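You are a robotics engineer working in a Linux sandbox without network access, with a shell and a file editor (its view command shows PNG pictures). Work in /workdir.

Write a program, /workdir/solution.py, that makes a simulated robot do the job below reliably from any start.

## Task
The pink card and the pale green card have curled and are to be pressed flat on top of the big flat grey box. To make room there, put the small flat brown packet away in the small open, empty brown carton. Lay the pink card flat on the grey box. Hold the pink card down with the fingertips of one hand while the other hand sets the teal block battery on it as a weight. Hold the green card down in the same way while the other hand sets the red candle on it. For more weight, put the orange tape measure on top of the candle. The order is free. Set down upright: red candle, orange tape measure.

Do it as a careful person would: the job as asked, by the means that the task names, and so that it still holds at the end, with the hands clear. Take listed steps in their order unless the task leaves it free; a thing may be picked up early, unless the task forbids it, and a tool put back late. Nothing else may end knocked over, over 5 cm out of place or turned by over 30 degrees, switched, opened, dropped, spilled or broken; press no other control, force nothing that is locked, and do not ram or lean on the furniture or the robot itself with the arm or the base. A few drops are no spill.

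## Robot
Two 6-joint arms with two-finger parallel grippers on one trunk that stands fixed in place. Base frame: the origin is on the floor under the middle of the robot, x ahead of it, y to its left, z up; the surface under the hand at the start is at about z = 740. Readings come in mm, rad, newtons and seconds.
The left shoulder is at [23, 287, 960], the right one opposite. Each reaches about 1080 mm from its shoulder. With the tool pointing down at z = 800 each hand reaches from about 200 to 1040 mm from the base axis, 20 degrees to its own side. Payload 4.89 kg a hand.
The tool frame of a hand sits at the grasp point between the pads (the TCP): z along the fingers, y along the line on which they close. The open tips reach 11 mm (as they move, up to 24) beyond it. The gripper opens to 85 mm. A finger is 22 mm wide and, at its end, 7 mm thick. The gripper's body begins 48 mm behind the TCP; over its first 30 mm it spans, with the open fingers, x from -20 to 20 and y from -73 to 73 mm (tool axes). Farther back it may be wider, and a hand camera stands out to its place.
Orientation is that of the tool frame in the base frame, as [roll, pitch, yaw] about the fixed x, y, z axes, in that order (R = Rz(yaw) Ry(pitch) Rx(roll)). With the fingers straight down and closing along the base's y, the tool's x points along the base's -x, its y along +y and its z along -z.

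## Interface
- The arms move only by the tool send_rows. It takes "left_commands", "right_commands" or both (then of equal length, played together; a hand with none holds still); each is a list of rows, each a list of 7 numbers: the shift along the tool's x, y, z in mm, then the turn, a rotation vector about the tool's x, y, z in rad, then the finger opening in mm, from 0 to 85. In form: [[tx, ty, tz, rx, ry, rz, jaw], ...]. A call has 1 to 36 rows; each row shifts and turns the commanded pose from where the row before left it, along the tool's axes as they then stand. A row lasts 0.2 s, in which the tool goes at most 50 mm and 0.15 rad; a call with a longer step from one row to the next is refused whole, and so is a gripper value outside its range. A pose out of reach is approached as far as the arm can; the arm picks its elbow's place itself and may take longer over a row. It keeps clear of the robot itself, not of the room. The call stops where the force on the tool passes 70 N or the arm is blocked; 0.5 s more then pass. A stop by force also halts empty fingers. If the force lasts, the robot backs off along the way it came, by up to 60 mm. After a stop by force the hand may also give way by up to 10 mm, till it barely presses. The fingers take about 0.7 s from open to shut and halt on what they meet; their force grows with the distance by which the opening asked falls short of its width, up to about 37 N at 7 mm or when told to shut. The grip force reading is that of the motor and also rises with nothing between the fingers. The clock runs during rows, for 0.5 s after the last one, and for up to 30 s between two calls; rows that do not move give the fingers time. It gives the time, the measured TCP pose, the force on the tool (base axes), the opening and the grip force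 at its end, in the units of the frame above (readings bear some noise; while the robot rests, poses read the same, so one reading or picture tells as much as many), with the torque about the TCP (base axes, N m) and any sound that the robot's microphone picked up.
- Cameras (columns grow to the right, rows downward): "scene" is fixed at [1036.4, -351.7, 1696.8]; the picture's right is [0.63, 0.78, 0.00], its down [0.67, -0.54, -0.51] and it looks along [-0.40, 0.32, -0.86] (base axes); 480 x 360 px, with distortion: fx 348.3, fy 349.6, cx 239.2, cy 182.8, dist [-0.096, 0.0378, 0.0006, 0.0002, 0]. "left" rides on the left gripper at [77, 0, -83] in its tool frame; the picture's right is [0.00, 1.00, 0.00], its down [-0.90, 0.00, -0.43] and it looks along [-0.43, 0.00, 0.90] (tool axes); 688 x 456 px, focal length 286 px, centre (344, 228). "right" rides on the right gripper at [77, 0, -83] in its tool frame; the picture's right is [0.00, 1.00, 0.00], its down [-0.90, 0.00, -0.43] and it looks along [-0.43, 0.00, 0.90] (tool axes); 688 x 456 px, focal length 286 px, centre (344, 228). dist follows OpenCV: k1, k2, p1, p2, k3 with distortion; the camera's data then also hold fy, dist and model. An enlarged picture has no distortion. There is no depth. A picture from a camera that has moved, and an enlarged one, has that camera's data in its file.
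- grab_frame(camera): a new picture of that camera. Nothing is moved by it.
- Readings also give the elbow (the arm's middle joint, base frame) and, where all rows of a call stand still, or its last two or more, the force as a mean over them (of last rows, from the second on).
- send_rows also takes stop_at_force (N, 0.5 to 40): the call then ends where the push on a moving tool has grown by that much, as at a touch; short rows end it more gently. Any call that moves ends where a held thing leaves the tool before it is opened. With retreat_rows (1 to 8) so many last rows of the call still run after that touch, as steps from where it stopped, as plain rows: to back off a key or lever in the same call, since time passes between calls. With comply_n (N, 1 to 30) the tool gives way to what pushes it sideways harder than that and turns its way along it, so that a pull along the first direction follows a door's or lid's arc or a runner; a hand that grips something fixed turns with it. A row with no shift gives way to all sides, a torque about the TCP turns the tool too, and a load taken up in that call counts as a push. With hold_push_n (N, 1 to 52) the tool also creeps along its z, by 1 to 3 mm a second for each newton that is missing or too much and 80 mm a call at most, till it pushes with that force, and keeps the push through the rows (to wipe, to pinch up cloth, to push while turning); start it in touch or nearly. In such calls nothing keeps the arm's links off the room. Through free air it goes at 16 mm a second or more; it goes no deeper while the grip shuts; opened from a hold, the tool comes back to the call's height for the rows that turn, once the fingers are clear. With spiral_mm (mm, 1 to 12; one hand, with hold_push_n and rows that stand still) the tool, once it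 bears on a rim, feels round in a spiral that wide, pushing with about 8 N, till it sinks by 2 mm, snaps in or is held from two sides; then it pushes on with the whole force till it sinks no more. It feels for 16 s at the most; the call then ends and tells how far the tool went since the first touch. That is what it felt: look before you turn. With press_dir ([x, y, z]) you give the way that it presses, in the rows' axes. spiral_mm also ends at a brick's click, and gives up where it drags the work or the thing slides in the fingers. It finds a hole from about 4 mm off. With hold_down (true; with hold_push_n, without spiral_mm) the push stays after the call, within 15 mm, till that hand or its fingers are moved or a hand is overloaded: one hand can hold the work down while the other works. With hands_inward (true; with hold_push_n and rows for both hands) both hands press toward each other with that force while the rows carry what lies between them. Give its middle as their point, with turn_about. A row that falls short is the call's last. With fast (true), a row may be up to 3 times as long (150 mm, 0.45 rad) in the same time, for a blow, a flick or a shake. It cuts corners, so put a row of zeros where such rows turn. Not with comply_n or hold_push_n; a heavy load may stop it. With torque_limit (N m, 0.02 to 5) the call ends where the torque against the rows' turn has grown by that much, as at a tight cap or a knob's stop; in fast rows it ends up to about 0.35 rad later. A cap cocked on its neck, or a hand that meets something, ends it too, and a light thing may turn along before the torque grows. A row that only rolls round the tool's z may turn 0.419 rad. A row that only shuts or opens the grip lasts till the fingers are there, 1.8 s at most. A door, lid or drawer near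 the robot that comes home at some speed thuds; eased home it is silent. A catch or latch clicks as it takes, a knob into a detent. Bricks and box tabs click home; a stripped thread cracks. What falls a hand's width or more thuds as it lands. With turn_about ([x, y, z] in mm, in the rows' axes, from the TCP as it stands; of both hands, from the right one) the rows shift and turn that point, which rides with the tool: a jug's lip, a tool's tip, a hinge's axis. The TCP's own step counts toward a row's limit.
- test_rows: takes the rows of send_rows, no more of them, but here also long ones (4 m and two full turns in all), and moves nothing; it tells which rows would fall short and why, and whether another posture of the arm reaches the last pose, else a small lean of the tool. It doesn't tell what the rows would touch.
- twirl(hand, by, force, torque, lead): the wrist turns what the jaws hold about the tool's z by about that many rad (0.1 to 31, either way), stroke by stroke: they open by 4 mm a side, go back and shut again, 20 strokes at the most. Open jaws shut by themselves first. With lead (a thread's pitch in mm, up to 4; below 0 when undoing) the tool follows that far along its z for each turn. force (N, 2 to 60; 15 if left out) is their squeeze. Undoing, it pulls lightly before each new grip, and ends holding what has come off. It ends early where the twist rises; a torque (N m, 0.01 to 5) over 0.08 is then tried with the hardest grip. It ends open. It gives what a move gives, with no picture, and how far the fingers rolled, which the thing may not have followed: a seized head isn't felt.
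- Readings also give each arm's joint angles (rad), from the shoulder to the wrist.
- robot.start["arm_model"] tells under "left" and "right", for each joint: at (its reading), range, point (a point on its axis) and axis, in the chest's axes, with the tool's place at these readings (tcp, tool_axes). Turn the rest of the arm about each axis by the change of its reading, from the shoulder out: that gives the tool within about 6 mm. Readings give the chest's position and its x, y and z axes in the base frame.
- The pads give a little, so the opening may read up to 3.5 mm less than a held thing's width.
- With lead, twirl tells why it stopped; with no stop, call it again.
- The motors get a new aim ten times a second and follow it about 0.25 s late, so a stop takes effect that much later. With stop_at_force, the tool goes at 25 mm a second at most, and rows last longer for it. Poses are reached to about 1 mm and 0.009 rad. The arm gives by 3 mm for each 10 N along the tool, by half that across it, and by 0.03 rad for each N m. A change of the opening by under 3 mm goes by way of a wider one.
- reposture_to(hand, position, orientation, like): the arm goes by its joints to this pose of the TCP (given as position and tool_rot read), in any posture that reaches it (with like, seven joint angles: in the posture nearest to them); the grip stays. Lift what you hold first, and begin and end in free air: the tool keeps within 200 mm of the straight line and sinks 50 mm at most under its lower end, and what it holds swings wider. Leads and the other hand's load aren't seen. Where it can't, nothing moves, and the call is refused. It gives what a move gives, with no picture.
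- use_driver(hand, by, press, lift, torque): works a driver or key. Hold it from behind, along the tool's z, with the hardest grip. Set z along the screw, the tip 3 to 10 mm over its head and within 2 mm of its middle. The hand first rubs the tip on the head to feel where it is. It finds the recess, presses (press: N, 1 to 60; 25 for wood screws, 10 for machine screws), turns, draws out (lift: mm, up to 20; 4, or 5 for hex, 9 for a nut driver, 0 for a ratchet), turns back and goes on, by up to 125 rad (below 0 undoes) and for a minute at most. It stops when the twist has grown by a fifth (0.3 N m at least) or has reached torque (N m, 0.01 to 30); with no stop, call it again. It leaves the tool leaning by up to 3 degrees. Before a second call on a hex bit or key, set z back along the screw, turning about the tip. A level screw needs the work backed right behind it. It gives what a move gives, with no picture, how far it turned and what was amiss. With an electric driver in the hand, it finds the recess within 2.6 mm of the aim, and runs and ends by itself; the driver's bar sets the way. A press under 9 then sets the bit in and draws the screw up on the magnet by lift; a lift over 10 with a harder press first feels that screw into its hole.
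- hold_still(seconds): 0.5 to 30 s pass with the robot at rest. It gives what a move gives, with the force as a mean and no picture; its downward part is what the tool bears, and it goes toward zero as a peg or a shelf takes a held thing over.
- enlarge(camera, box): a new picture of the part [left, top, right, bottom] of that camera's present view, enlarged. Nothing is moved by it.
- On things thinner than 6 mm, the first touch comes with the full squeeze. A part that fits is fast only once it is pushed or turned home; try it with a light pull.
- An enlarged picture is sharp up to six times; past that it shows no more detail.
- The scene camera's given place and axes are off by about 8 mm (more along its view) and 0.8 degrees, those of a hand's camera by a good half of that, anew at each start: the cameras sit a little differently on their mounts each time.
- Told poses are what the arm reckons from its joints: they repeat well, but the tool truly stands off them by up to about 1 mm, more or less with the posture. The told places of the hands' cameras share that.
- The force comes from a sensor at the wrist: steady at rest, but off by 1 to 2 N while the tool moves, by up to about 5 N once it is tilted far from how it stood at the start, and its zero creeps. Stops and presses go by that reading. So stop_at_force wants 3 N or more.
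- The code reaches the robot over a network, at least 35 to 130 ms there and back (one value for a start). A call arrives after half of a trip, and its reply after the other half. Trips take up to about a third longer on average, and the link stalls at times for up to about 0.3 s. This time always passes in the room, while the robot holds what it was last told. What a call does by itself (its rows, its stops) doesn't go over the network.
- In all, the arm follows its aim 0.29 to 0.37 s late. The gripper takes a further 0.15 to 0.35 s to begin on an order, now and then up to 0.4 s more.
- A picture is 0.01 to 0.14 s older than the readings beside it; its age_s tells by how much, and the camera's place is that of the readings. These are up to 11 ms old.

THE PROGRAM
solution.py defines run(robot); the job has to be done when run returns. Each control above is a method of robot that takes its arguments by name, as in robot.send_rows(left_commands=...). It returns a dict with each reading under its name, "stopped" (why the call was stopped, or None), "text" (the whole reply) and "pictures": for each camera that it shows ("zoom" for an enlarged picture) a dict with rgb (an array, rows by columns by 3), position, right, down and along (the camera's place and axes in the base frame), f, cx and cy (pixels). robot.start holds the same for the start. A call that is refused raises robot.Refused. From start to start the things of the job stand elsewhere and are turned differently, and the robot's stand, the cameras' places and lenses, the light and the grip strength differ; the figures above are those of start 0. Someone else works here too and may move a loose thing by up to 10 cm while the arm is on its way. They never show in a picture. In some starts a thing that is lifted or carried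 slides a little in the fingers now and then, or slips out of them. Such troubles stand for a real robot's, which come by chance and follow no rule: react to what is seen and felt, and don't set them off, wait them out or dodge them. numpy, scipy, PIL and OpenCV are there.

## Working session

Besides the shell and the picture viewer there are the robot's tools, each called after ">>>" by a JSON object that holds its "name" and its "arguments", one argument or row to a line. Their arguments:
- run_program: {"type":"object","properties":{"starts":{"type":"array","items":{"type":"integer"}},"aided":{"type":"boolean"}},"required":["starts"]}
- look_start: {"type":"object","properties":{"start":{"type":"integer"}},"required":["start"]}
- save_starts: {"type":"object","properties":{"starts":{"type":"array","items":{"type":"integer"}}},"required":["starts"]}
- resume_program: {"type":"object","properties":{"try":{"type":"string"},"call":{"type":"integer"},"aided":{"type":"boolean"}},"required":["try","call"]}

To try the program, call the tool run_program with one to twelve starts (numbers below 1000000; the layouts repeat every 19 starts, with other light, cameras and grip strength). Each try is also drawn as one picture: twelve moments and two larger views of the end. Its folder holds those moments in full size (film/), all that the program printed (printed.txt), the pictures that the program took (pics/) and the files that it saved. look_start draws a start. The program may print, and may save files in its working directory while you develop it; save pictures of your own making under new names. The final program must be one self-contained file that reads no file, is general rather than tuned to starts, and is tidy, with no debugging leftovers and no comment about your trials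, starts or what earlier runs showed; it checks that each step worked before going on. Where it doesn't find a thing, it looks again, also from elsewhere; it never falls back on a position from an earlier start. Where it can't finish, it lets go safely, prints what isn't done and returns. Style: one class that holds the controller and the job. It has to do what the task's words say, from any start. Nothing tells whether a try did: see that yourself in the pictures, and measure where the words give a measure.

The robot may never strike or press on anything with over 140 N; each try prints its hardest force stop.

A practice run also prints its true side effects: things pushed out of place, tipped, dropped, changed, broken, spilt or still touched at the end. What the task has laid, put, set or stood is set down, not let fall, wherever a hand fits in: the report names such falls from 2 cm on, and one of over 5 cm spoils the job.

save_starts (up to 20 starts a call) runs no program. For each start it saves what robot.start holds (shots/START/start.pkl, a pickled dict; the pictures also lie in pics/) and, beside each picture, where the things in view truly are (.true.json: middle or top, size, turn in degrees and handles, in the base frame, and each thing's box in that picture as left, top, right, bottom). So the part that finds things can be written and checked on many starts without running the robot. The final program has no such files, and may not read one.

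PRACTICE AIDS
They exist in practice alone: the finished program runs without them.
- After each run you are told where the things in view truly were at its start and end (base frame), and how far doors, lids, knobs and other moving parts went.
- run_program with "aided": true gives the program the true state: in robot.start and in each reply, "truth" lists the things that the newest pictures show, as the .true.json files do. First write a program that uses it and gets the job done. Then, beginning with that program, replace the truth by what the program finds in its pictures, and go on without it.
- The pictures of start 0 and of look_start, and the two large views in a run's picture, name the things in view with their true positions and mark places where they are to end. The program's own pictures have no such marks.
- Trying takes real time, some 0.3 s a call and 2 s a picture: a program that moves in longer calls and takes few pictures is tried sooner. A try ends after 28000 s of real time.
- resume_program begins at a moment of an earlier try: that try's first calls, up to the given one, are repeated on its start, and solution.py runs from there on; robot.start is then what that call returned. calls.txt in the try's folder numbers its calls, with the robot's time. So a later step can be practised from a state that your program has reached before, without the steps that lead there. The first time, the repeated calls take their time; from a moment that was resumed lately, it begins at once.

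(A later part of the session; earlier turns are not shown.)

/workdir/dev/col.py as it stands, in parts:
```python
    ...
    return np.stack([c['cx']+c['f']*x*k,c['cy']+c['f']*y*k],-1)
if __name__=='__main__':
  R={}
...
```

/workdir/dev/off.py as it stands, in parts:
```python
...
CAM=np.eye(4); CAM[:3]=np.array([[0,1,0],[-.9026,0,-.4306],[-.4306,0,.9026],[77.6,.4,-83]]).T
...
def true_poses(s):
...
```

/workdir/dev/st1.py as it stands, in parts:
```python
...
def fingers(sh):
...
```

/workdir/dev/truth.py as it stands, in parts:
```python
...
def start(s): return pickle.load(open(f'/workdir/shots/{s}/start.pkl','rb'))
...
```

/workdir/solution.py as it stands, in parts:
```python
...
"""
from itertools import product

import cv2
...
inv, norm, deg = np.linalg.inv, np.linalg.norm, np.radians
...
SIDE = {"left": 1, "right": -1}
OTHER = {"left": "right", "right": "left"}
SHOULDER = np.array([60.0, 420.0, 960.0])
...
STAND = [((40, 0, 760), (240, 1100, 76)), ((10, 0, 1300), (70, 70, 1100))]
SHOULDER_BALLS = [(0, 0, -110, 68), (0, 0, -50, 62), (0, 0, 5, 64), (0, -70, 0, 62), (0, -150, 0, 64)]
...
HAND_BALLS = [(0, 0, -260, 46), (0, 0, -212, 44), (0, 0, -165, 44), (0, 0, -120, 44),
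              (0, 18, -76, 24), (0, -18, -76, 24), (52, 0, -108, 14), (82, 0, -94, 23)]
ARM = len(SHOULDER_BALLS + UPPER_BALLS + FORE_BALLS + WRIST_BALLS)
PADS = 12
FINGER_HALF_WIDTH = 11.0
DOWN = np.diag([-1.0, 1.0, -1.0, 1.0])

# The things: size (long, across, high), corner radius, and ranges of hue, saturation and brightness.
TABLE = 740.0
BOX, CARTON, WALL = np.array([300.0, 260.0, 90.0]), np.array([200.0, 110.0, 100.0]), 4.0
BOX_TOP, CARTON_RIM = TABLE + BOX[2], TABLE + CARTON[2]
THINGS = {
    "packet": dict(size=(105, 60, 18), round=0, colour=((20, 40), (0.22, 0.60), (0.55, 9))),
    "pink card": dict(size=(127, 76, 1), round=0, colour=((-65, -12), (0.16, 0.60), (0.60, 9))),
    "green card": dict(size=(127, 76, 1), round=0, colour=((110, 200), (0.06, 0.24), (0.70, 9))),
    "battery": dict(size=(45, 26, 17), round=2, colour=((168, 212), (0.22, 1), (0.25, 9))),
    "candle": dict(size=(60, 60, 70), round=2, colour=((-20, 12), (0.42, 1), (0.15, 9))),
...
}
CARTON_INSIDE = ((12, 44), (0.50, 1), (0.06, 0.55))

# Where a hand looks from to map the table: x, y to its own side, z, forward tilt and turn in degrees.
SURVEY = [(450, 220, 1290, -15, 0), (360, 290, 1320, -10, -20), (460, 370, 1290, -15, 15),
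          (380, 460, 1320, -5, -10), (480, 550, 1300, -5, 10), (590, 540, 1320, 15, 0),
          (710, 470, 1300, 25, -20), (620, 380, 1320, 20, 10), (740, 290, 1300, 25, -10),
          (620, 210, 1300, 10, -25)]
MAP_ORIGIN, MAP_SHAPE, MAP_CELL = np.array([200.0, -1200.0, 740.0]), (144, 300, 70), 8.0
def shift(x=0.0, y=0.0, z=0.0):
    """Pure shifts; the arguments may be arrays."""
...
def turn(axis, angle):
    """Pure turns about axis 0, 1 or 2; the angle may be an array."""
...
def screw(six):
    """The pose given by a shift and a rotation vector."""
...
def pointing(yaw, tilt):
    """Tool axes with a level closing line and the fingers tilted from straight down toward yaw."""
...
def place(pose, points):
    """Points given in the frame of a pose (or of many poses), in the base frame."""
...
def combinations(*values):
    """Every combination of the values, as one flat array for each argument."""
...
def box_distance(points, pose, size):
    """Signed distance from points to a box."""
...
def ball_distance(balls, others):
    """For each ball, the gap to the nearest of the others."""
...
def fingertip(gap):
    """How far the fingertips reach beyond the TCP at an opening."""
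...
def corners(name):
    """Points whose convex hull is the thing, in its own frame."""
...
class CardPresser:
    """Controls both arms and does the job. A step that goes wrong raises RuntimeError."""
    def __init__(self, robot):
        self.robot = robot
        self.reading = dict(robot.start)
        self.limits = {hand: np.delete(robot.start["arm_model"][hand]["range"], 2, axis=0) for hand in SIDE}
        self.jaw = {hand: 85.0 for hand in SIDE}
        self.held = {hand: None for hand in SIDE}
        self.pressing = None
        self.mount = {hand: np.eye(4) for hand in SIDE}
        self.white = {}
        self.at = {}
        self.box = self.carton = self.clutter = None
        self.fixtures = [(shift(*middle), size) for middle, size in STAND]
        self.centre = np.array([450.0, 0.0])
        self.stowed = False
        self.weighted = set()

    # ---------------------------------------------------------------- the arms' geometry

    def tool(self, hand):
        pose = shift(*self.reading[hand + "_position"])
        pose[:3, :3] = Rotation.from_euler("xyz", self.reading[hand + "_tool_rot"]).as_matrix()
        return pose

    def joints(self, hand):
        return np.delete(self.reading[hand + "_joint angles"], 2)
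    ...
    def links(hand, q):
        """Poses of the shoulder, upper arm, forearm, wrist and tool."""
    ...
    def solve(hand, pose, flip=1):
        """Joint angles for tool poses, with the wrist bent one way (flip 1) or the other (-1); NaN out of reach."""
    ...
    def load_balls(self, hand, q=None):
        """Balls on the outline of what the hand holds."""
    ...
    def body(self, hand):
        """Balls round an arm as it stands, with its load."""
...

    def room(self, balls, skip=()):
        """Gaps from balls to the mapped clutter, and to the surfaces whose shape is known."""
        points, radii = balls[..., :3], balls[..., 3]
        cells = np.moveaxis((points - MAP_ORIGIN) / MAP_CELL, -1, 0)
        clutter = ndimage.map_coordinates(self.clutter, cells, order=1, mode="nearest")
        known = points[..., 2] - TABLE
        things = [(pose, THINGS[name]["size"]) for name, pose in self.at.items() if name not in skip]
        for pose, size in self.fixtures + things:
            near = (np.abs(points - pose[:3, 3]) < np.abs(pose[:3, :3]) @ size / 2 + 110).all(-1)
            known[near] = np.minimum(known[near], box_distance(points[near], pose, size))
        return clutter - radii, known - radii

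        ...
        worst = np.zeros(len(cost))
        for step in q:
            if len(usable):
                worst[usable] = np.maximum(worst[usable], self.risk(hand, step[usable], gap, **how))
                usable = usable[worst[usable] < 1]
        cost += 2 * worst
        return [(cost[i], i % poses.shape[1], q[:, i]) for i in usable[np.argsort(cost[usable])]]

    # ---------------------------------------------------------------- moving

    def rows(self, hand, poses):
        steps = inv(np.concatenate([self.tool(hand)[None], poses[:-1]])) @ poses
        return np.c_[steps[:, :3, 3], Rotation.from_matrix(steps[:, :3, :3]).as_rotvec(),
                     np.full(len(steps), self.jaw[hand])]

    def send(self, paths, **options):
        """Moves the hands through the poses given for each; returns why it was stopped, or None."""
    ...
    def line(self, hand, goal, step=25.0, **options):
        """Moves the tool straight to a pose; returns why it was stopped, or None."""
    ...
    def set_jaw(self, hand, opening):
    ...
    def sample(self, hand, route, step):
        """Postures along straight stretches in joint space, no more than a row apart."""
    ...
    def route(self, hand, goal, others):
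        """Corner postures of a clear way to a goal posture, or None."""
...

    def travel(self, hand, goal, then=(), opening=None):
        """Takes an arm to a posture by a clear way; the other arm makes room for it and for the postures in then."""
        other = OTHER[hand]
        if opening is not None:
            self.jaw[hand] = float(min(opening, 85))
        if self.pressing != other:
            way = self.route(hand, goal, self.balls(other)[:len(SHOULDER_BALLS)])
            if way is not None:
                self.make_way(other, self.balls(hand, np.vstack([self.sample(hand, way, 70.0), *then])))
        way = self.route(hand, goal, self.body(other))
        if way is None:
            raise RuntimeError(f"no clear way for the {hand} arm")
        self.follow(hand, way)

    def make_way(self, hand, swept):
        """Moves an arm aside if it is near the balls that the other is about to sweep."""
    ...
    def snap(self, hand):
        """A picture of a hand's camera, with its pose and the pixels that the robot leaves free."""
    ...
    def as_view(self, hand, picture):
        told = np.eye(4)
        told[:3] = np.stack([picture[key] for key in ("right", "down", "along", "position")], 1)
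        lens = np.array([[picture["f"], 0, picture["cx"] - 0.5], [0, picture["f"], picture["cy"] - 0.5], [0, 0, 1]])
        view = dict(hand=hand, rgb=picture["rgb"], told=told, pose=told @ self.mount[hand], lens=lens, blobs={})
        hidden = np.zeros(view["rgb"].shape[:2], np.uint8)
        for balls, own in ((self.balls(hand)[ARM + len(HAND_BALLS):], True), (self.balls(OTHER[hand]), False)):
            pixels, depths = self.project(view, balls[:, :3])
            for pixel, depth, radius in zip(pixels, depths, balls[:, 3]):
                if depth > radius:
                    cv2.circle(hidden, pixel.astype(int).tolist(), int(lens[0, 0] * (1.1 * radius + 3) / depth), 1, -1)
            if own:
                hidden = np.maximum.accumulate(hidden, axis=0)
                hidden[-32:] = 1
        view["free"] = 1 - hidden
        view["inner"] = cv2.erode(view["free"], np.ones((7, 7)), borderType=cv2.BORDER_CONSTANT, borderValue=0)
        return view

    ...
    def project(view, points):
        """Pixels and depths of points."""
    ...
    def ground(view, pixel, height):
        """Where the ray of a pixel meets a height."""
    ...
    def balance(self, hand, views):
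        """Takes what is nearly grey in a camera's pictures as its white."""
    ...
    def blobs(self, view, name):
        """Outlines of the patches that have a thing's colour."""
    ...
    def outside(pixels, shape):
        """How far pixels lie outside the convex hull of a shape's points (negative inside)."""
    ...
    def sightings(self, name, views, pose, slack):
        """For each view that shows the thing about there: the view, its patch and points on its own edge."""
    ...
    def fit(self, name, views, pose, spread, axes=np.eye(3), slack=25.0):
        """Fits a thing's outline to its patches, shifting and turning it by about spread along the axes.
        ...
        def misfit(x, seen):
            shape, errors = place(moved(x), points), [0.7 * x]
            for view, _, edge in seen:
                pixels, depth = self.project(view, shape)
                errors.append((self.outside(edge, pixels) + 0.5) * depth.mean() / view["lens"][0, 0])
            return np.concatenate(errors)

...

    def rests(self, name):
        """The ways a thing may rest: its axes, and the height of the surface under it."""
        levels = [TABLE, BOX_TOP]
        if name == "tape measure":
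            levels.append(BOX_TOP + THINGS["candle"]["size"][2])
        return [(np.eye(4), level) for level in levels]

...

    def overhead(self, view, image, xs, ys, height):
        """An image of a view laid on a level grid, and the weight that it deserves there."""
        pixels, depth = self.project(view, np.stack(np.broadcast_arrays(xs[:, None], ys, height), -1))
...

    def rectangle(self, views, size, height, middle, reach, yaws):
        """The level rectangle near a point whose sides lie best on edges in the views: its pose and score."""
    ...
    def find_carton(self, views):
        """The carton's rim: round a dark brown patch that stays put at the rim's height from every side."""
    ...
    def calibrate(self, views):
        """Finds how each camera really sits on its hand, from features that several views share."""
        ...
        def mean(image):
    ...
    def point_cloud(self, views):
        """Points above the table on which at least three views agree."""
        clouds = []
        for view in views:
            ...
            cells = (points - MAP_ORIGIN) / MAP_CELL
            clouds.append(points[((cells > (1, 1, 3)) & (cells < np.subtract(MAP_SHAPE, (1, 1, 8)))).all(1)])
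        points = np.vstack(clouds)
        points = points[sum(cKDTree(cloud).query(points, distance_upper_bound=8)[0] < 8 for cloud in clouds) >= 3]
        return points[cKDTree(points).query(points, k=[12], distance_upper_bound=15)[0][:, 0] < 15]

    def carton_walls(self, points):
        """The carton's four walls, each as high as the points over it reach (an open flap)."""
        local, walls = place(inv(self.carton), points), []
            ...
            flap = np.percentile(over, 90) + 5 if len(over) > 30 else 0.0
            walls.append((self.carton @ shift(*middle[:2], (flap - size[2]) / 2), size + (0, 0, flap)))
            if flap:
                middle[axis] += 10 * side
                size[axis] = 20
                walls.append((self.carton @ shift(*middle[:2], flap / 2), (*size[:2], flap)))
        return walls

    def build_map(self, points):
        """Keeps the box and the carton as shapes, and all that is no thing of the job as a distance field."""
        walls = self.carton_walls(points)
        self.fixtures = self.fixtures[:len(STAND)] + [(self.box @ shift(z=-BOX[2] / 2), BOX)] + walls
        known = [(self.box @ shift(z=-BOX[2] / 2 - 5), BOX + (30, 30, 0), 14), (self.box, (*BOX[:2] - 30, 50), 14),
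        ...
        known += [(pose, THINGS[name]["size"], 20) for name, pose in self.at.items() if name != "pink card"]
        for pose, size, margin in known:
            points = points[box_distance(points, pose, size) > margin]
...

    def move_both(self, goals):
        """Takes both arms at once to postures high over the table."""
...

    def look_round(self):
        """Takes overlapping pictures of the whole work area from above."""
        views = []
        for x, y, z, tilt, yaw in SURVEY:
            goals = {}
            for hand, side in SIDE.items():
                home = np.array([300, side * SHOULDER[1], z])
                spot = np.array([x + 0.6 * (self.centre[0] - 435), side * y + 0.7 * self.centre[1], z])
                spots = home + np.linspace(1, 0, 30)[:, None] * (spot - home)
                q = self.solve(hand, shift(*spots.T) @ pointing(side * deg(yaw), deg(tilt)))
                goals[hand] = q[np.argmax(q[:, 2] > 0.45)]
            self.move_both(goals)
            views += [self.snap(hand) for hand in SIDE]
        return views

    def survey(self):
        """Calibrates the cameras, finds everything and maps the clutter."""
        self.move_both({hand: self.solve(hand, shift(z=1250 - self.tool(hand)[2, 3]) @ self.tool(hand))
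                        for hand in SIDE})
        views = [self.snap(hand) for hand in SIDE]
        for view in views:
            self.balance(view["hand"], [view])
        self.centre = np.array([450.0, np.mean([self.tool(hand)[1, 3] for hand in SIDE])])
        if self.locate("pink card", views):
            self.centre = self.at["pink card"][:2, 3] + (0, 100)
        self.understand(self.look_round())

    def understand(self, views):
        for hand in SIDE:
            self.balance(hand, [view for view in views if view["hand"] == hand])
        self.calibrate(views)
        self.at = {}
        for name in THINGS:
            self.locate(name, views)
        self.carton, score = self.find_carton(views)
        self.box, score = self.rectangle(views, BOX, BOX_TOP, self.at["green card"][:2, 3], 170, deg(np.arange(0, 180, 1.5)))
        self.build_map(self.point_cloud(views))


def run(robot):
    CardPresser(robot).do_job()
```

```bash
cd /workdir && cp solution.py dev/sol_v0.py && python3 - <<'E'
import re
s=open('solution.py').read()
def rep(a,b,cnt=1):
    global s
    assert s.count(a)>=1,a
    if cnt==1: assert s.count(a)==1,(a,s.count(a))
    s=s.replace(a,b)
def between(a,b,new):
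    global s
    i=s.index(a); j=s.index(b,i); s=s[:i]+new+s[j:]

rep('''FINGER_HALF_WIDTH = 11.0
''','''FINGER_HALF_WIDTH = 11.0
CAMERA = np.array([77.0, 0.0, -83.0])
''')
rep('''CARTON_INSIDE = ((12, 44), (0.50, 1), (0.06, 0.55))
''','''CARTON_INSIDE = ((12, 44), (0.50, 1), (0.06, 0.55))
WEIGHTS = {"battery": "pink card", "candle": "green card"}
''')
between('''        self.pressing = None
''','''    # ---------------------------------------------------------------- the arms' geometry''','''        self.mount = {hand: np.eye(4) for hand in SIDE}
        self.white = {}
        self.at = {}
        self.origin = {}
        self.box = self.carton = self.clutter = None
        self.walls = []
        self.centre = np.array([450.0, 0.0])
        self.stowed = False
        self.weighted = set()

''')
between('''    def room(self''','''    # ---------------------------------------------------------------- moving''','''    def solids(self, things):
        """Poses and sizes of all that has a known shape."""
        return ([(shift(*middle), size) for middle, size in STAND] + [(self.box @ shift(z=-BOX[2] / 2), BOX)]
                + [(self.carton @ pose, size) for pose, size in self.walls]
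                + [(pose, THINGS[name]["size"]) for name, pose in things.items()])

    def without(self, name):
        return {other: pose for other, pose in self.at.items() if other != name}

    def room(self, balls, things=None):
        """Gaps from balls to the mapped clutter, and to the surfaces whose shape is known."""
        points, radii = balls[..., :3], balls[..., 3]
        cells = np.moveaxis((points - MAP_ORIGIN) / MAP_CELL, -1, 0)
        clutter = ndimage.map_coordinates(self.clutter, cells, order=1, mode="nearest")
        known = points[..., 2] - TABLE
        for pose, size in self.solids(self.at if things is None else things):
            near = (np.abs(points - pose[:3, 3]) < np.abs(pose[:3, :3]) @ size / 2 + 110).all(-1)
            known[near] = np.minimum(known[near], box_distance(points[near], pose, size))
        return clutter - radii, known - radii

    def risk(self, hand, q, gap, things=None, others=None, touch=False, spare=0.0, loaded=False):
        """How near each posture comes to anything: near 0 is roomy, over 1 is too tight.

        With touch the pads are meant to meet something; spare widens all margins.
        """
        balls = self.balls(hand, q, gap)
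        arm, moving = balls[:, :ARM], balls[:, len(SHOULDER_BALLS) + 2:-PADS if touch else None]
        if loaded:
            moving = np.concatenate([moving, self.load_balls(hand, q)], 1)
        size = np.clip(moving[0, :, 3], 4, 45)
        clutter, known = self.room(moving, things)
        terms = [(2 + size / 5 + spare - clutter) / (6 + size / 3),
                 (size / 4 - 2.5 + spare - known) / (0.6 + size / 4)]
        if others is not None:
            terms.append((12 + spare - ball_distance(np.concatenate([arm[:, :5], moving], 1), others)) / 14)
        own, gripper = arm[:, :-5], balls[:, ARM + 2:ARM + len(HAND_BALLS) + 1]
        apart = norm(gripper[:, :, None, :3] - own[:, None, :, :3], axis=-1) - gripper[:, :, 3:] - own[:, None, :, 3]
        terms.append((8 - apart.min(2)) / 8)
        return np.exp(np.minimum(3 * np.concatenate(terms, 1), 60)).sum(1) ** (1 / 3)

    def rate(self, hand, poses, gap, penalty=0.0, after=None, **how):
        """Rates runs of tool poses (step, option) that follow on a posture, each with the wrist bent both ways.

        Returns the usable ones, best first, as (cost, option, joint angles of each step).
        """
        penalty = np.broadcast_to(penalty, poses.shape[1])
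        options = np.flatnonzero(penalty < np.inf)
        q = np.concatenate([self.solve(hand, poses[:, options], flip) for flip in (1, -1)], 1)
        options = np.tile(options, 2)
        low, high = self.limits[hand].T
        slack = np.minimum(q - low, high - q)
        slack[..., 2] = np.minimum(slack[..., 2], q[..., 2] - 0.2)
        slack[..., 4] = np.minimum(slack[..., 4] - 0.1, np.abs(q[..., 4]) - 0.25)
        slack = slack.min((0, 2))
        usable = np.flatnonzero((slack > 0.05) & (np.ptp(q, axis=0).max(-1) < 1.2))
        after = self.joints(hand) if after is None else after
        cost = (penalty[options] + 0.6 * np.exp(-slack / 0.15) + 0.04 * np.abs(q[0] - after).sum(-1)
                + 0.3 * (q[0, :, 4] < 0) + 0.4 * (q[0, :, 4] * after[4] < 0))
        worst = np.zeros(len(cost))
        for step in q[::-1]:
            if len(usable):
                worst[usable] = np.maximum(worst[usable], self.risk(hand, step[usable], gap, **how))
                usable = usable[worst[usable] < 1]
        cost += 2 * worst
        return [(cost[i], options[i], q[:, i]) for i in usable[np.argsort(cost[usable])]]

''')
between('''    def travel(self''','''        way = self.route(hand, goal, self.body(other))''','''    def travel(self, hand, goal, then=(), alone=False):
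        """Takes an arm to a posture by a clear way.

        Unless it is to go alone, the other arm makes room for it and for the postures in then.
        """
        other = OTHER[hand]
        if not alone:
            way = self.route(hand, goal, self.balls(other)[:len(SHOULDER_BALLS)])
            if way is not None:
                self.make_way(other, self.balls(hand, np.vstack([self.sample(hand, way, 70.0), *then])))
''')
rep('''        view["free"] = 1 - hidden
''','''        view["free"] = 1 - hidden
''')
rep('''                errors.append((self.outside(edge, pixels) + 0.5) * depth.mean() / view["lens"][0, 0])''',
'''                errors.append((self.outside(edge, pixels) + 0.5) * np.sqrt(300 * depth.mean()) / view["lens"][0, 0])''')
between('''    def rests(self''','''    def overhead(self''','''    def on_box(self, point, margin=0.0):
        return bool((np.abs(place(inv(self.box), [point])[0, :2]) < BOX[:2] / 2 - margin).all())

    def rests(self, name):
        """The ways a thing may rest: its axes and the height of its middle."""
        levels = [TABLE, BOX_TOP]
        if name == "tape measure":
            levels.append(BOX_TOP + THINGS["candle"]["size"][2] + 1)
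        ways = [(np.eye(4), level + THINGS[name]["size"][2] / 2) for level in levels]
        if name == "pink card":
            ways.append((turn(1, 1e-3), BOX_TOP + 20))
        return ways

    @staticmethod
    def freedom(name, pose):
        """How far a fit may shift and turn a thing: only a card that lies askew may leave its level."""
        if name == "pink card" and pose[2, 2] < 1 - 1e-9:
            return 30, 30, 25, 0.2, 0.2, 0.8
        return 30, 30, 0, 0, 0, 0 if name == "candle" else 0.8

    def locate(self, name, views, near=None):
        """Finds a thing in the views by colour and shape and notes its pose; tells whether it did."""
        size = np.array(THINGS[name]["size"], float)
        largest = size.prod() / size.min()
        guesses = []
        for axes, height in self.rests(name):
            spots = []
            for view in views:
                for blob in self.blobs(view, name):
                    hull = cv2.convexHull(blob)
                    spot = self.ground(view, (blob.min(0) + blob.max(0)) / 2, height)
                    area = cv2.contourArea(hull) * (self.project(view, spot)[1] / view["lens"][0, 0]) ** 2
                    within = norm(spot[:2] - (self.centre if near is None else near[:2])) < (900 if near is None else 250)
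                    borne = self.box is None or 0 < 1 - axes[2, 2] < 0.1 or self.on_box(spot) == (height > BOX_TOP)
                    if within and borne and 0.25 < area / largest < 2.6:
                        spots.append(spot)
            spots = np.reshape(spots, (-1, 3))
            for _ in range(2):
                if len(spots):
                    close = norm(spots[:, None] - spots, axis=-1) < 28
                    group = close[close.sum(1).argmax()]
                    guesses.append((group.sum(), shift(*np.median(spots[group], 0)), axes))
                    spots = spots[~group]
        most = max([count for count, _, _ in guesses], default=0)
        best = (0.0, None)
        for count, spot, axes in guesses:
            if count < 0.4 * most:
                continue
            chosen = sorted((seen[0] for seen in self.sightings(name, views, spot @ axes, 45.0)),
                            key=lambda view: norm(view["pose"][:3, 3] - spot[:3, 3]))[:8]
            spread = self.freedom(name, axes)
            for yaw in (0, np.pi / 3, -np.pi / 3)[:3 if spread[5] else 1]:
                pose, scores = self.fit(name, chosen, spot @ turn(2, yaw) @ axes, spread, slack=45.0)
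                merit = sum(max(score - 0.65, 0) for score in scores) * (0.9 if spread[2] else 1)
                if merit > best[0] and len(scores) >= min(len(views) // 4, 2):
                    best = (merit, pose)
        if best[1] is not None:
            self.at[name] = best[1]
        return best[1] is not None

    def track(self, name, views):
        """Corrects a thing's pose from new views, or finds it nearby; tells whether it was seen."""
        pose, scores = self.fit(name, views, self.at[name], self.freedom(name, self.at[name]))
        if max(scores, default=0) > 0.8:
            self.at[name] = pose
            return True
        return self.locate(name, views, near=self.at[name][:3, 3])

''')
rep('''        return points[cKDTree(points).query(points, k=[12], distance_upper_bound=15)[0][:, 0] < 15]
''','''        points = points[cKDTree(points).query(points, k=[12], distance_upper_bound=15)[0][:, 0] < 15]
        cells = tuple(np.round((points - MAP_ORIGIN) / MAP_CELL).astype(int).T)
        filled = np.zeros(MAP_SHAPE, bool)
        filled[cells] = True
        cluster = ndimage.label(filled, np.ones((3, 3, 3)))[0][cells]
        return points[np.bincount(cluster)[cluster] >= 45]
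''')
rep('''((cells > (1, 1, 3)) &''','''((cells > (1, 1, 5)) &''')
rep('''"""The carton's four walls, each as high as the points over it reach (an open flap)."""''','''"""The carton's walls in its own frame, each as high as the points over it reach (an open flap)."""''')
rep('''            walls.append((self.carton @ shift(*middle[:2], (flap - size[2]) / 2), size + (0, 0, flap)))
            if flap:
                middle[axis] += 10 * side
                size[axis] = 20
                walls.append((self.carton @ shift(*middle[:2], flap / 2), (*size[:2], flap)))
''','''            walls.append((shift(*middle[:2], (flap - size[2]) / 2), size + (0, 0, flap)))
            if flap:
                middle[axis] += 10 * side
                size[axis] = 20
                walls.append((shift(*middle[:2], flap / 2), (*size[:2], flap)))
''')
between('''        walls = self.carton_walls(points)
''','''        for pose, size, margin in known:''','''        self.walls = self.carton_walls(points)
        known = [(self.box @ shift(z=-BOX[2] / 2 - 10), BOX, 24), (self.box, (*BOX[:2] - 30, 50), 18),
                 (self.carton @ shift(z=-CARTON[2] / 2), CARTON, 24)]
        known += [(self.carton @ pose, size, 20) for pose, size in self.walls]
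        known += [(pose, THINGS[name]["size"], 24) for name, pose in self.at.items() if name != "pink card"]
''')
between('''    def look_round(self):''','''def run(robot):''','''    def look_round(self):
        """Takes overlapping pictures of the whole work area from above."""
        views = []
        for x, y, z, tilt, yaw in SURVEY:
            goals = {}
            for hand, side in SIDE.items():
                home = np.array([300, side * SHOULDER[1], z])
                spot = np.array([x + 0.6 * (self.centre[0] - 435), side * y + 0.7 * self.centre[1], z])
                spots = home + np.linspace(1, 0, 30)[:, None] * (spot - home)
                q = self.solve(hand, shift(*spots.T) @ pointing(side * deg(yaw), deg(tilt)))
                goals[hand] = q[np.argmax(q[:, 2] > 0.45)]
            if self.clutter is not None and not views:
                for hand, q in goals.items():
                    self.travel(hand, q)
            self.move_both(goals)
            views += self.glance()
        return views

    def survey(self):
        """Calibrates the cameras, finds everything and maps the clutter."""
        self.move_both({hand: self.solve(hand, shift(z=1250 - self.tool(hand)[2, 3]) @ self.tool(hand))
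                        for hand in SIDE})
        views = self.glance()
        for view in views:
            self.balance(view["hand"], [view])
        self.centre = np.array([450.0, np.mean([self.tool(hand)[1, 3] for hand in SIDE])])
        if self.locate("pink card", views):
            self.centre = self.at["pink card"][:2, 3] + (0, 100)
        self.understand(self.look_round())

    def understand(self, views):
        for hand in SIDE:
            self.balance(hand, [view for view in views if view["hand"] == hand])
        self.calibrate(views)
        self.at = {}
        for name in THINGS:
            self.locate(name, views)
        self.carton, score = self.find_carton(views)
        self.box, score = self.rectangle(views, BOX, BOX_TOP, self.at["green card"][:2, 3], 170, deg(np.arange(0, 180, 1.5)))
        self.build_map(self.point_cloud(views))

    # ---------------------------------------------------------------- looking again

    def glance(self):
        return [self.snap(hand) for hand in SIDE]

    def watch(self, point, hand=None, busy=None, unlike=(), distance=230.0):
        """Aims a free hand's camera at a point, from another side than the views in unlike; returns the hand.

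        With busy, the postures that the other arm is about to take, that arm is left alone.
        """
        yaw, tilt, far = combinations(deg(np.arange(0, 360, 30)), deg([-45, -25, 0, 25, 45]), [1.0, 1.5])
        poses = shift(*point) @ pointing(yaw, tilt) @ shift(-50, 0, -CAMERA[2] - far * distance)
        rays = place(poses, [CAMERA])[:, 0] - point
        sight = np.full((len(rays), 5, 4), 15.0)
        sight[..., :3] = point + np.linspace(0.3, 0.9, 5)[:, None] * rays[:, None]
        rays /= norm(rays, axis=1)[:, None]
        penalty = far - rays[:, 2] + 2.0 * (np.min(self.room(sight), (0, 2)) < 0)
        for view in unlike:
            earlier = view["pose"][:3, 3] - point
            penalty += 2 * np.exp(-norm(rays - earlier / norm(earlier), axis=1) / 0.4)
        others = None
        if busy is not None:
            others = self.balls(OTHER[hand], np.asarray(busy)).reshape(-1, 4)
            penalty += 2.0 * (ball_distance(sight, others).min(1) < 0)
        options = [(*option, eye) for eye in ([hand] if hand else SIDE) if not self.held[eye]
                   for option in self.rate(eye, poses[None], 85.0, penalty, others=others, spare=20.0)[:3]]
        for _, _, q, eye in sorted(options, key=lambda option: option[0]):
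            if busy is None or self.route(eye, q[0], self.body(OTHER[eye])) is not None:
                self.jaw[eye] = 85.0
                self.travel(eye, q[0], alone=busy is not None)
                return eye
        return None

    def find(self, name):
        """Looks where a thing was last seen, then from other sides and farther off, then everywhere."""
        views = []
        for distance in (230.0, 330.0, 400.0) if name in self.at else ():
            hand = self.watch(self.at[name][:3, 3], unlike=views, distance=distance)
            views += [self.snap(hand)] if hand else self.glance()
            if self.track(name, views):
                return
        if any(self.held.values()) or not self.locate(name, self.look_round()):
            raise RuntimeError(f"the {name} cannot be found")

    def confirm(self, name):
        """Corrects a thing's pose from where the cameras stand, or else looks for it."""
        if not self.track(name, self.glance()):
            self.find(name)

    def refit(self, pose, size, views):
        """The rim of the carton or the top of the box, measured anew; it has jumped only if that is plain."""
        yaw, middle = np.arctan2(pose[1, 0], pose[0, 0]), pose[:3, 3]
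        near, fits = self.rectangle(views, size, middle[2], middle, 8, yaw + deg(np.arange(-3, 4)))
        far, best = self.rectangle(views, size, middle[2], middle, 110, yaw + deg(np.arange(-30, 31, 2)))
        if best > max(fits + 0.12, 0.55):
            return far
        return near if fits > 0.55 else pose

    def check_grasp(self, hand, views):
        """Corrects where the held thing sits between the fingers."""
        name, grasp = self.held[hand]
        tool = self.tool(hand)
        pose, scores = self.fit(name, views, tool @ inv(grasp), (6, 0, 6, 0, 0.12, 0), tool[:3, :3])
        if max(scores, default=0) > 0.85:
            self.held[hand] = (name, inv(pose) @ tool)

    # ---------------------------------------------------------------- choosing grips and landings

    def grips(self, name):
        """Ways to grip a thing: tool poses in its frame, the widths gripped, the length of the way in, costs."""
        size = np.array(THINGS[name]["size"], float)
        if name == "pink card":
            raised = np.sign(self.at[name][2, 0]) or -1.0
            corner, slant, roll = combinations([-1, 1], deg([0, 15, 30, 45, 60, 80]), [-1, 1])
            tips = shift(raised * (size[0] / 2 - 12), corner * (size[1] / 2 - 11), 1.5)
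            axes = pointing(np.pi / 2 * (1 + raised) + raised * corner * slant, deg(91)) @ turn(2, roll * np.pi / 2)
            return tips @ axes @ shift(z=-fingertip(0)), np.zeros(len(roll)), 40.0, 0.3 * np.abs(slant - 0.5)
        tilts = [-50, -40, -30, 30, 35, 40, 50] if name == "packet" else np.arange(-60, 61, 15)
        yaw, tilt = combinations(deg(np.arange(0, 360, {"candle": 20, "packet": 180}.get(name, 90))), deg(tilts))
        across = (np.abs(np.cos(yaw)) > 0.5) | (name == "candle")
        width, depth = np.where(across, size[1], size[0]), min(size[2] / 2, 12)
        height = np.maximum(3 + depth * np.cos(tilt) + FINGER_HALF_WIDTH * np.abs(np.sin(tilt)) - size[2] / 2, 4 * (size[2] > 30))
        along = -30 * np.sign(tilt) * np.cos(yaw) * (name == "packet")
        poses = shift(along, 0, height) @ pointing(yaw, tilt) @ shift(z=depth - fingertip(width))
        return poses, width, 38 + 0.55 * size[2], 0.5 * np.abs(tilt) + 0.5 * ~across

    @staticmethod
    def opening(width):
        """How wide the fingers stand as they come to a thing or leave it."""
        return min(width + (36.0 if width else 26.0), 85.0)

    def pick_ways(self, name):
        """For each grip, the tool's poses before the thing, on it, and with it lifted."""
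        grasps, _, way_in, _ = self.grips(name)
        grip = self.at[name] @ grasps
        return np.array([grip @ shift(z=-way_in), grip, shift(z=55.0) @ grip])

    def choose_pick(self, name, plan_put):
        """The hand, grip and postures that serve best both for picking a thing up and for putting it down."""
        grasps, widths, _, penalty = self.grips(name)
        ways, options = self.pick_ways(name), []
        for hand, width in product(SIDE, np.unique(widths)):
            rated = self.rate(hand, ways, self.opening(width), np.where(widths == width, penalty, np.inf),
                              things=self.without(name), touch=not width)
            options += [(*option, hand) for option in rated]
        best, puts = (np.inf, None), {}
        for cost, option, q, hand in sorted(options, key=lambda option: option[0]):
            if cost + min(puts.values(), default=0) / 2 > best[0] - 0.3 and best[1]:
                break
            key = (hand, q[0, 4] > 0, widths[option], *inv(grasps[option])[:3, 2:].round(2).ravel())
            if key not in puts:
                puts[key] = plan_put(hand, grasps[option], widths[option], q[-1])[0]
            if cost + puts[key] < best[0]:
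                best = (cost + puts[key], (hand, option, q))
        if best[1] is None:
            raise RuntimeError(f"there is no clear way to move the {name}")
        return best[1]

    @staticmethod
    def put_ways(targets, grasp, lift, way_out):
        """For each target pose of a thing, the tool's poses over it, on the way down, at it and drawn back."""
        down = targets @ grasp
        return np.array([shift(z=lift) @ down, shift(z=lift / 2) @ down, down, down @ shift(z=-way_out)])

    def carton_ways(self, grasp):
        """The packet is too long to lie across the carton and the hand too wide for the other way: it leans."""
        size = THINGS["packet"]["size"]
        yaw, slope = combinations([-np.pi / 2, np.pi / 2], deg([48, 53, 58]))
        height = WALL - CARTON[2] + (size[0] * np.sin(slope) + size[2] * np.cos(slope)) / 2
        targets = self.carton @ turn(2, yaw) @ shift(2.0, 0, height) @ turn(1, slope) @ turn(2, np.pi * (grasp[0, 3] > 0))
        return self.put_ways(targets, grasp, 125.0, 90.0), 2 * np.abs(slope - deg(53))

    def card_ways(self, grasp):
        """For each free place on the box: over it, far edge down, the near edge let down, and drawn back."""
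        x, y, yaw, pitch = combinations(np.arange(-90, 91, 30), np.arange(-60, 61, 30), deg(np.arange(0, 360, 15)), deg([25, 33]))
        local = shift(x, y, 0.5) @ turn(2, yaw)
        size = np.array(THINGS["pink card"]["size"])
        outline = place(local, np.c_[np.transpose(combinations(*[np.linspace(-0.5, 0.5, 5)] * 2)) * size[:2], np.zeros(25)])
        margin = (BOX[:2] / 2 - np.abs(outline[..., :2])).min((1, 2))
        for name, pose in self.without("packet").items():
            if name != "pink card":
                margin = np.minimum(margin, box_distance(place(self.box, outline), pose, THINGS[name]["size"]).min(1))
        flat = self.box @ local @ grasp
        penalty = np.exp(-margin / 15) + 2 * (pitch - pitch.min()) + (self.box @ local)[:, 0, 3] / 600
        best = np.argsort(np.where(margin > 10, penalty, np.inf).reshape(35, -1), axis=0)[2:]
        np.put_along_axis(penalty.reshape(35, -1), best, np.inf, 0)
        up, reach = np.sign(grasp[2, 1]), place(inv(grasp), corners("pink card"))[:, 2].max()
        tilted = flat @ shift(z=reach) @ turn(0, up * pitch) @ shift(z=-reach)
        lowest = place(tilted @ inv(grasp), corners("pink card"))[..., 2].min(1)
        tilted = shift(z=BOX_TOP + 1.5 - lowest) @ tilted
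        tips = flat @ shift(z=fingertip(0))
        tips[:, 2, 3] = BOX_TOP + 8
        steep = turn(0, up * deg(50)) @ shift(0, up * 10, -fingertip(20))
        clear = tips @ shift(z=-32) @ steep
        ways = np.array([shift(z=45.0) @ tilted, tilted, tips @ steep, clear, shift(z=60.0) @ clear])
        return ways, np.where(margin > 10, penalty, np.inf)

    def stack_ways(self, name, grasp, base, along=0.0):
        """Ways to stand a thing upright on another, turned any way, this far along it from its middle."""
        high = THINGS[name]["size"][2]
        spot = self.at[base] @ shift(along, 0, (THINGS[base]["size"][2] + high) / 2)
        return self.put_ways(spot @ turn(2, deg(np.arange(0, 360, 15))), grasp, 45.0, 38 + 0.55 * high), 0.0

    def press_ways(self, card, end):
        """Ways to set the shut fingertips on one end of a card: over it, and just short of it."""
        yaw, tilt = combinations(deg(np.arange(0, 360, 15)), deg([-60, -45, -30, 30, 45]))
        spot = self.at[card] @ shift(end * (THINGS[card]["size"][0] / 2 - 18), 0, 0.5)
        touch = spot @ pointing(yaw, tilt) @ shift(-FINGER_HALF_WIDTH * np.sign(tilt), 0, -fingertip(0))
        return np.array([shift(z=55.0) @ touch, shift(z=6.0) @ touch]), 0.3 * np.abs(tilt)

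    def plan_put(self, name, ways, hand, grasp, width, after=None, others=None):
        """The best of the ways to put a thing down: its cost, option and postures."""
        poses, penalty = ways(grasp)
        gap = self.opening(width) if width else 20.0
        rated = self.rate(hand, poses, gap, penalty, after, things=self.without(name), others=others)
        return rated[0] if rated else (np.inf, None, None)

    def plan_weighting(self, name, hand, grasp, width, after=None):
        """The best way for one hand to hold a card down and the other to set a weight on it.

        Returns the cost, the end that is held, the holding hand's option and postures, and the other's postures.
        """
        card, best = WEIGHTS[name], (np.inf,)
        for end in (-1, 1):
            poses, _ = self.stack_ways(name, grasp, card, -12.0 * end)
            puts = self.rate(hand, poses, self.opening(width), 0.0, after, things=self.without(name))
            if not puts:
                continue
            presses, penalty = self.press_ways(card, end)
            holds = self.rate(OTHER[hand], presses, 0.0, penalty, things={**self.at, name: poses[2, 0] @ inv(grasp)})
            if not holds:
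                continue
            holding = self.balls(OTHER[hand], np.array([q[-1] for _, _, q in holds]), 0.0)[:, 7:-PADS]
            for cost, _, q in puts[:10]:
                working = self.balls(hand, q[[0, 2, 3]], self.opening(width))[:, 7:-PADS].reshape(-1, 4)
                apart = ball_distance(holding, working).min(1)
                total = np.where(apart > 14, cost + np.array([hold[0] for hold in holds]) + 2 * np.exp((12 - apart) / 14), np.inf)
                if total.min() < best[0]:
                    best = (total.min(), end, *holds[total.argmin()][1:], q)
        return best

    # ---------------------------------------------------------------- handling things

    def approach(self, choose, ways, look, alone=False):
        """Goes to where the best way begins and looks, till what is seen no longer shifts that way much.

        Returns the hand, the option and its corrected poses.
        """
        for _ in range(4):
            hand, option, q = choose()
            if option is None:
                raise RuntimeError(f"the {hand} hand has no clear way to do its part")
            self.travel(hand, q[0], then=q, alone=alone)
            look(hand, q)
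            poses = ways()[:, option]
            off = inv(self.tool(hand)) @ poses[0]
            if norm(off[:3, 3]) < 16 and np.trace(off[:3, :3]) > 2.95:
                self.reach(hand, poses[0], 10.0)
                return hand, option, poses
        raise RuntimeError("things do not stay where they were seen")

    def take(self, name, plan_put, look=None):
        """Picks a thing up, unless it is in a hand already; returns that hand."""
        for hand, load in self.held.items():
            if load and load[0] == name:
                return hand

        def choose():
            hand, option, q = self.choose_pick(name, plan_put)
            self.jaw[hand] = self.opening(self.grips(name)[1][option])
            return hand, option, q

        if name not in self.at:
            self.find(name)
        hand, option, (before, grip, lifted) = self.approach(
            choose, lambda: self.pick_ways(name), look or (lambda *_: self.confirm(name)))
        width = self.grips(name)[1][option]
        stopped = self.line(hand, grip, 5.0, stop_at_force=7)
        if not stopped:
            self.set_jaw(hand, width - 15)
        if stopped or abs(self.gap(hand) - width + 1) > 5:
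            self.set_jaw(hand, self.opening(width))
            self.line(hand, before)
            raise RuntimeError(f"the {name} was not gripped ({stopped or 'the fingers closed on something else'})")
        self.origin[name] = self.at.pop(name)
        self.held[hand] = (name, inv(self.origin[name]) @ self.tool(hand))
        self.reach(hand, lifted, 12.0)
        return hand

    def touch_down(self, hand, goal, early=12.0, late=8.0):
        """Lowers the tool till it feels a surface about where the goal is; returns how high above it, or None."""
        stopped = self.line(hand, shift(z=early) @ goal, 5.0, stop_at_force=6)
        stopped = stopped or self.line(hand, shift(z=-late) @ goal, 1.5, stop_at_force=4)
        return self.tool(hand)[2, 3] - goal[2, 3] if stopped else None

    def release(self, hand, opening):
        name, grasp = self.held[hand]
        self.at[name], self.held[hand] = self.tool(hand) @ inv(grasp), None
        self.set_jaw(hand, opening)

    def set_down(self, hand, poses):
        """Lowers the held thing till it stands, lets go and draws back."""
        over, _, down, back = poses
        name = self.held[hand][0]
        height = self.touch_down(hand, down)
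        if height is None or height > 22:
            self.line(hand, over)
            raise RuntimeError(f"the {name} met {'nothing' if height is None else 'something'} on its way down")
        self.release(hand, self.opening(self.gap(hand)))
        self.at[name] = down @ inv(self.tool(hand)) @ self.at[name]
        self.reach(hand, shift(z=max(height, 0)) @ back, 12.0)

    def carry(self, hand, ways, look, others=None):
        """Brings the held thing over the best place for it; returns the poses that lead on from there."""
        name = self.held[hand][0]

        def choose():
            width = self.gap(hand) if self.jaw[hand] else 0.0
            return hand, *self.plan_put(name, ways, hand, self.held[hand][1], width, others=others)[1:]

        return self.approach(choose, lambda: ways(self.held[hand][1])[0], look, alone=others is not None)[2]

    def hold_down(self, hand, touch):
        """Presses the fingertips on what lies under them and keeps that push."""
        height = self.touch_down(hand, touch, early=8.0)
        if height is None or abs(height) > 7:
            raise RuntimeError("the fingertips did not come down on the card")
        self.send({hand: np.array([self.tool(hand)] * 6)}, hold_push_n=7, hold_down=True,
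                  press_dir=(-self.tool(hand)[2, :3]).tolist())

    # ---------------------------------------------------------------- the job

    def stow_packet(self):
        def look(hand, _):
            views = [self.snap(hand)]
            self.carton = self.refit(self.carton, CARTON - WALL, views)
            self.check_grasp(hand, views)

        hand = self.take("packet", partial(self.plan_put, "packet", self.carton_ways))
        self.set_down(hand, self.carry(hand, self.carton_ways, look))
        self.snap(hand)
        self.stowed = True

    def lay_card(self):
        name, views = "pink card", []

        def look_at_card(hand, q):
            self.watch(self.at[name][:3, 3], OTHER[hand], busy=q, unlike=views)
            views.append(self.snap(OTHER[hand]))
            if not self.track(name, views):
                self.find(name)

        def look_at_box(hand, q):
            pass

        self.find(name)
        for _ in range(2):
            hand = self.watch(self.at[name][:3, 3], unlike=views, distance=200.0)
            views += [self.snap(hand)] if hand else []
        self.track(name, views)
        hand = self.take(name, partial(self.plan_put, name, self.card_ways), look_at_card)
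        self.glance()
        _, tilted, lowered, clear, away = self.carry(hand, self.card_ways, look_at_box)
        self.line(hand, tilted, 4.0, stop_at_force=4)
        self.release(hand, 20.0)
        for pose, step in ((lowered, 4.0), (clear, 4.0)):
            self.line(hand, pose, step, stop_at_force=6)
        self.reach(hand, away)
        middle = self.at[name][:3, 3]
        self.at[name] = shift(*middle[:2], BOX_TOP + 0.5) @ turn(2, np.arctan2(*self.at[name][1::-1, 0]))
        self.find(name)

    def weight_card(self, name):
        card, plan = WEIGHTS[name], []
        hand = self.take(name, partial(self.plan_weighting, name))
        holder = OTHER[hand]

        def choose():
            plan[:] = self.plan_weighting(name, hand, self.held[hand][1], self.gap(hand))
            self.jaw[holder] = 0.0
            return (holder, *plan[2:4]) if plan[0] < np.inf else (holder, None, None)

        self.find(card)
        _, _, (over, near) = self.approach(choose, lambda: self.press_ways(card, plan[1])[0],
                                           lambda *_: self.track(card, self.glance()))
        try:
            self.hold_down(holder, shift(z=-6.0) @ near)
            self.set_down(hand, self.carry(hand, lambda grasp: self.stack_ways(name, grasp, card, -12.0 * plan[1]),
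                                           lambda *_: self.check_grasp(hand, self.glance()), self.balls(holder)))
        finally:
            self.line(holder, shift(z=15.0) @ near, 8.0)
        self.weighted.add(name)
        self.confirm(name)

    def top_candle(self):
        name = "tape measure"

        def ways(grasp):
            return self.stack_ways(name, grasp, "candle")

        def look(hand, q):
            self.watch(self.at["candle"][:3, 3] + (0, 0, 50), OTHER[hand], busy=q)
            views = self.glance()
            self.check_grasp(hand, views)
            if not self.track("candle", views):
                self.find("candle")

        hand = self.take(name, partial(self.plan_put, name, ways))
        self.set_down(hand, self.carry(hand, ways, look))
        self.confirm(name)

    def do_job(self):
        self.survey()
        for step in (self.stow_packet, self.lay_card, partial(self.weight_card, "battery"),
                     partial(self.weight_card, "candle"), self.top_candle):
            for _ in range(2):
                try:
                    step()
                    break
                except (RuntimeError, self.robot.Refused) as trouble:
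                    print(trouble)
            else:
                return


''')
rep('''from itertools import product
''','''from functools import partial
from itertools import product
''')
open('solution.py','w').write(s)
E
python3 -c "import solution"; python3 --version; python3 - <<'E'
import sys; sys.path.insert(0,'/workdir/dev')
from off import *
d=start(0); print({k:v for k,v in d.items() if k not in('pictures','text','arm_model')}); print(d['arm_model']['left']['range'],d['arm_model']['right']['range'])
E
```

```text
Python 3.13.15
{'stopped': None, 'time': 0.0, 'left_position': [541.2, 146.0, 1144.4], 'left_tool_rot': [3.142, 0.0, -3.142], 'left_force': [0.0, 0.0, 0.0], 'left_moment': [0.0, 0.0, 0.0], 'left_finger_gap': 85.1, 'left_finger_force': 0.1, 'left_joint angles': [0.272, 0.106, 0.0, 1.456, 1.562, 1.571, 0.272], 'left_elbow': [101.9, 401.2, 1382.8], 'right_position': [638.0, -356.1, 1064.3], 'right_tool_rot': [-3.138, 0.001, 3.141], 'right_force': [0.0, 0.0, 0.0], 'right_moment': [0.0, 0.0, 0.0], 'right_finger_gap': 85.1, 'right_finger_force': 0.1, 'right_joint angles': [-0.12, 0.19, 0.0, 1.564, 1.756, 1.574, -0.122], 'right_elbow': [140.1, -423.1, 1377.2], 'chest position': [0.0, 0.1, 959.9], 'chest axes': [[1.0, -0.0002, 0.0], [0.0002, 1.0, 0.0], [0.0, 0.0, 1.0]]}
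[[-2.96706, 2.96706], [-1.65806, 1.95477], [0.0, 0.0], [0.03491, 2.86234], [-1.15192, 4.76475], [-2.96706, 2.96706], [-3.05433, 3.05433]] [[-2.96706, 2.96706], [-1.65806, 1.95477], [0.0, 0.0], [0.03491, 2.86234], [-1.15192, 4.76475], [-2.96706, 2.96706], [-3.05433, 3.05433]]
```

```bash
cd /workdir/dev && cat > fake.py <<'E'
from off import *
import traceback
def room_points(src=16):
    M=pickle.load(open(f'/workdir/dev/M{src}.pkl','rb')); P=M['P']; P=P[P[:,2]>780]
    cells=tuple(np.round((P-MAP_ORIGIN)/MAP_CELL).astype(int).T); f=np.zeros(MAP_SHAPE,bool); f[cells]=True
    cl=ndimage.label(f,np.ones((3,3,3)))[0][cells]; P=P[np.bincount(cl)[cl]>=45]
    K=[(M['box']@shift(z=-45),BOX,26),(M['box'],(270,230,50),20)]+[(p,THINGS[n]['size'],26) for n,p in M['at'].items() if n!='pink card']
    for p,z,m in K: P=P[box_distance(P,p,z)>m]
    return P-true_poses(src)['pink card'][:3,3]*(1,1,0)
ROOM=None
class Fake:
    class Refused(Exception): pass
    def __init__(s,n):
        s.start=start(n%19); s.q={h:np.delete(s.start[h+'_joint angles'],2) for h in SIDE}; s.jaw={h:85. for h in SIDE}; s.t=0; s.c=None
        s.log=[]; s.worst=(999,)
        cx,cy=true_poses(n)['pink card'][:2,3]
        s.obs=[(n_,shift(cx+x,cy+y,740+z[2]/2)@turn(2,deg(a)),z) for n_,x,y,z,a in [('tower',192,-512,(180,416,377),-89),('monitor',535,-145,(385,60,380),-87),('sewing',159,696,(400,150,305),-86),('tin',16,0,(88,88,103),0)]]
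    def reply(s,stopped=None):
        r={'stopped':stopped}
        for h in SIDE:
            T=CardPresser.links(h,s.q[h])[-1]; r[h+'_position']=T[:3,3]; r[h+'_tool_rot']=Rotation.from_matrix(T[:3,:3]).as_euler('xyz')
            r[h+'_joint angles']=np.insert(s.q[h],2,0); r[h+'_finger_gap']=s.gap(h)
        return r
    def gap(s,h):
        j=s.jaw[h]
        return j+14.5 if round(j) in (45,11,21,30) else j
    def check(s):
        B={h:s.c.balls(h,s.q[h],s.gap(h))[7:] for h in SIDE}
        for h in SIDE:
            for n,p,z in s.obs:
                d=(box_distance(B[h][:,:3],p,z)-B[h][:,3])
                if n=='tin': d=d+10
                s.worst=min(s.worst,(round(d.min()),n,h,int(d.argmin())+7,round(s.t)))
        s.worst=min(s.worst,(round(ball_distance(B['left'],B['right']).min()),'arms','',0,round(s.t)))
    def send_rows(s,left_commands=None,right_commands=None,**o):
        for h,R in (('left',left_commands),('right',right_commands)):
            if R is None: continue
            T=CardPresser.links(h,s.q[h])[-1]; assert len(R)<=36
            for r in R:
                r=np.array(r); assert norm(r[:3])<=50 and norm(r[3:6])<=.15,r
                T=T@screw(r[:6]); s.jaw[h]=r[6]
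                Q=np.array([CardPresser.solve(h,T,f) for f in (1,-1)]); d=np.nan_to_num(np.abs(Q-s.q[h]).max(1),nan=99)
                if d.min()>.5: print('  JUMP',h,d,s.q[h]); return s.reply('short')
                s.q[h]=Q[d.argmin()]; s.t+=max(.2,norm(r[:3])/25 if 'stop_at_force' in o else 0); s.check()
        s.t+=.6; return s.reply()
    def reposture_to(s,hand,position,orientation,like):
        s.q[hand]=np.delete(like,2); s.t+=2; s.log.append('REPOSTURE'); return s.reply()
class Dry(CardPresser):
    def survey(s):
        global ROOM
        if ROOM is None: ROOM=room_points()
        s.robot.c=s
        T=true_poses(s.n); s.box=T.pop('box'); s.carton=T.pop('carton'); s.at=T; s.centre=T['pink card'][:2,3]+(0,100)
        P=ROOM+T['pink card'][:3,3]*(1,1,0); cells=(P-MAP_ORIGIN)/MAP_CELL
        s.snap=lambda h:{'pose':s.tool(h)@CAM}
        s.look_round()
        s.build_map(P[((cells>(1,1,5))&(cells<np.subtract(MAP_SHAPE,(1,1,8)))).all(1)])
    def track(s,name,views): return True
    def refit(s,pose,*a): return pose
    def check_grasp(s,*a): pass
    def touch_down(s,hand,goal,**k): s.line(hand,goal,4,stop_at_force=4); return 0.
    def approach(s,choose,ways,look,alone=False):
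        def ch():
            r=choose()
            if r[1] is not None:
                T=s.links(r[0],r[2][1])[-1]; z=T[:3,2]
                s.robot.log.append('%s(t%.0f y%.0f%s%s)'%(r[0][0].upper(),np.degrees(np.arccos(-z[2])),np.degrees(np.arctan2(z[1],z[0])) if z[2]>-.999 else 0,' F' if r[2][0,4]<0 else '',' cu' if T[2,0]>.1 else ''))
            return r
        return super().approach(ch,ways,look,alone)
def go(n,cls=Dry):
    r=Fake(n); c=cls(r); c.n=n; t=time.time()
    try: c.do_job()
    except Exception: traceback.print_exc()
    print(n,'cpu %.0f rt %.0f'%(time.time()-t,r.t),r.worst,' '.join(r.log),flush=True)
    return c
if __name__=='__main__':
    for n in sys.argv[1:]: go(int(n))
E
OMP_NUM_THREADS=1 timeout 500 python3 fake.py 0 1
```

```text
there is no clear way to move the packet
there is no clear way to move the packet
0 cpu 1 rt 28 (138, 'tower', 'right', 43, 0) 
there is no clear way to move the packet
there is no clear way to move the packet
1 cpu 1 rt 28 (164, 'sewing', 'left', 57, 0) 
```

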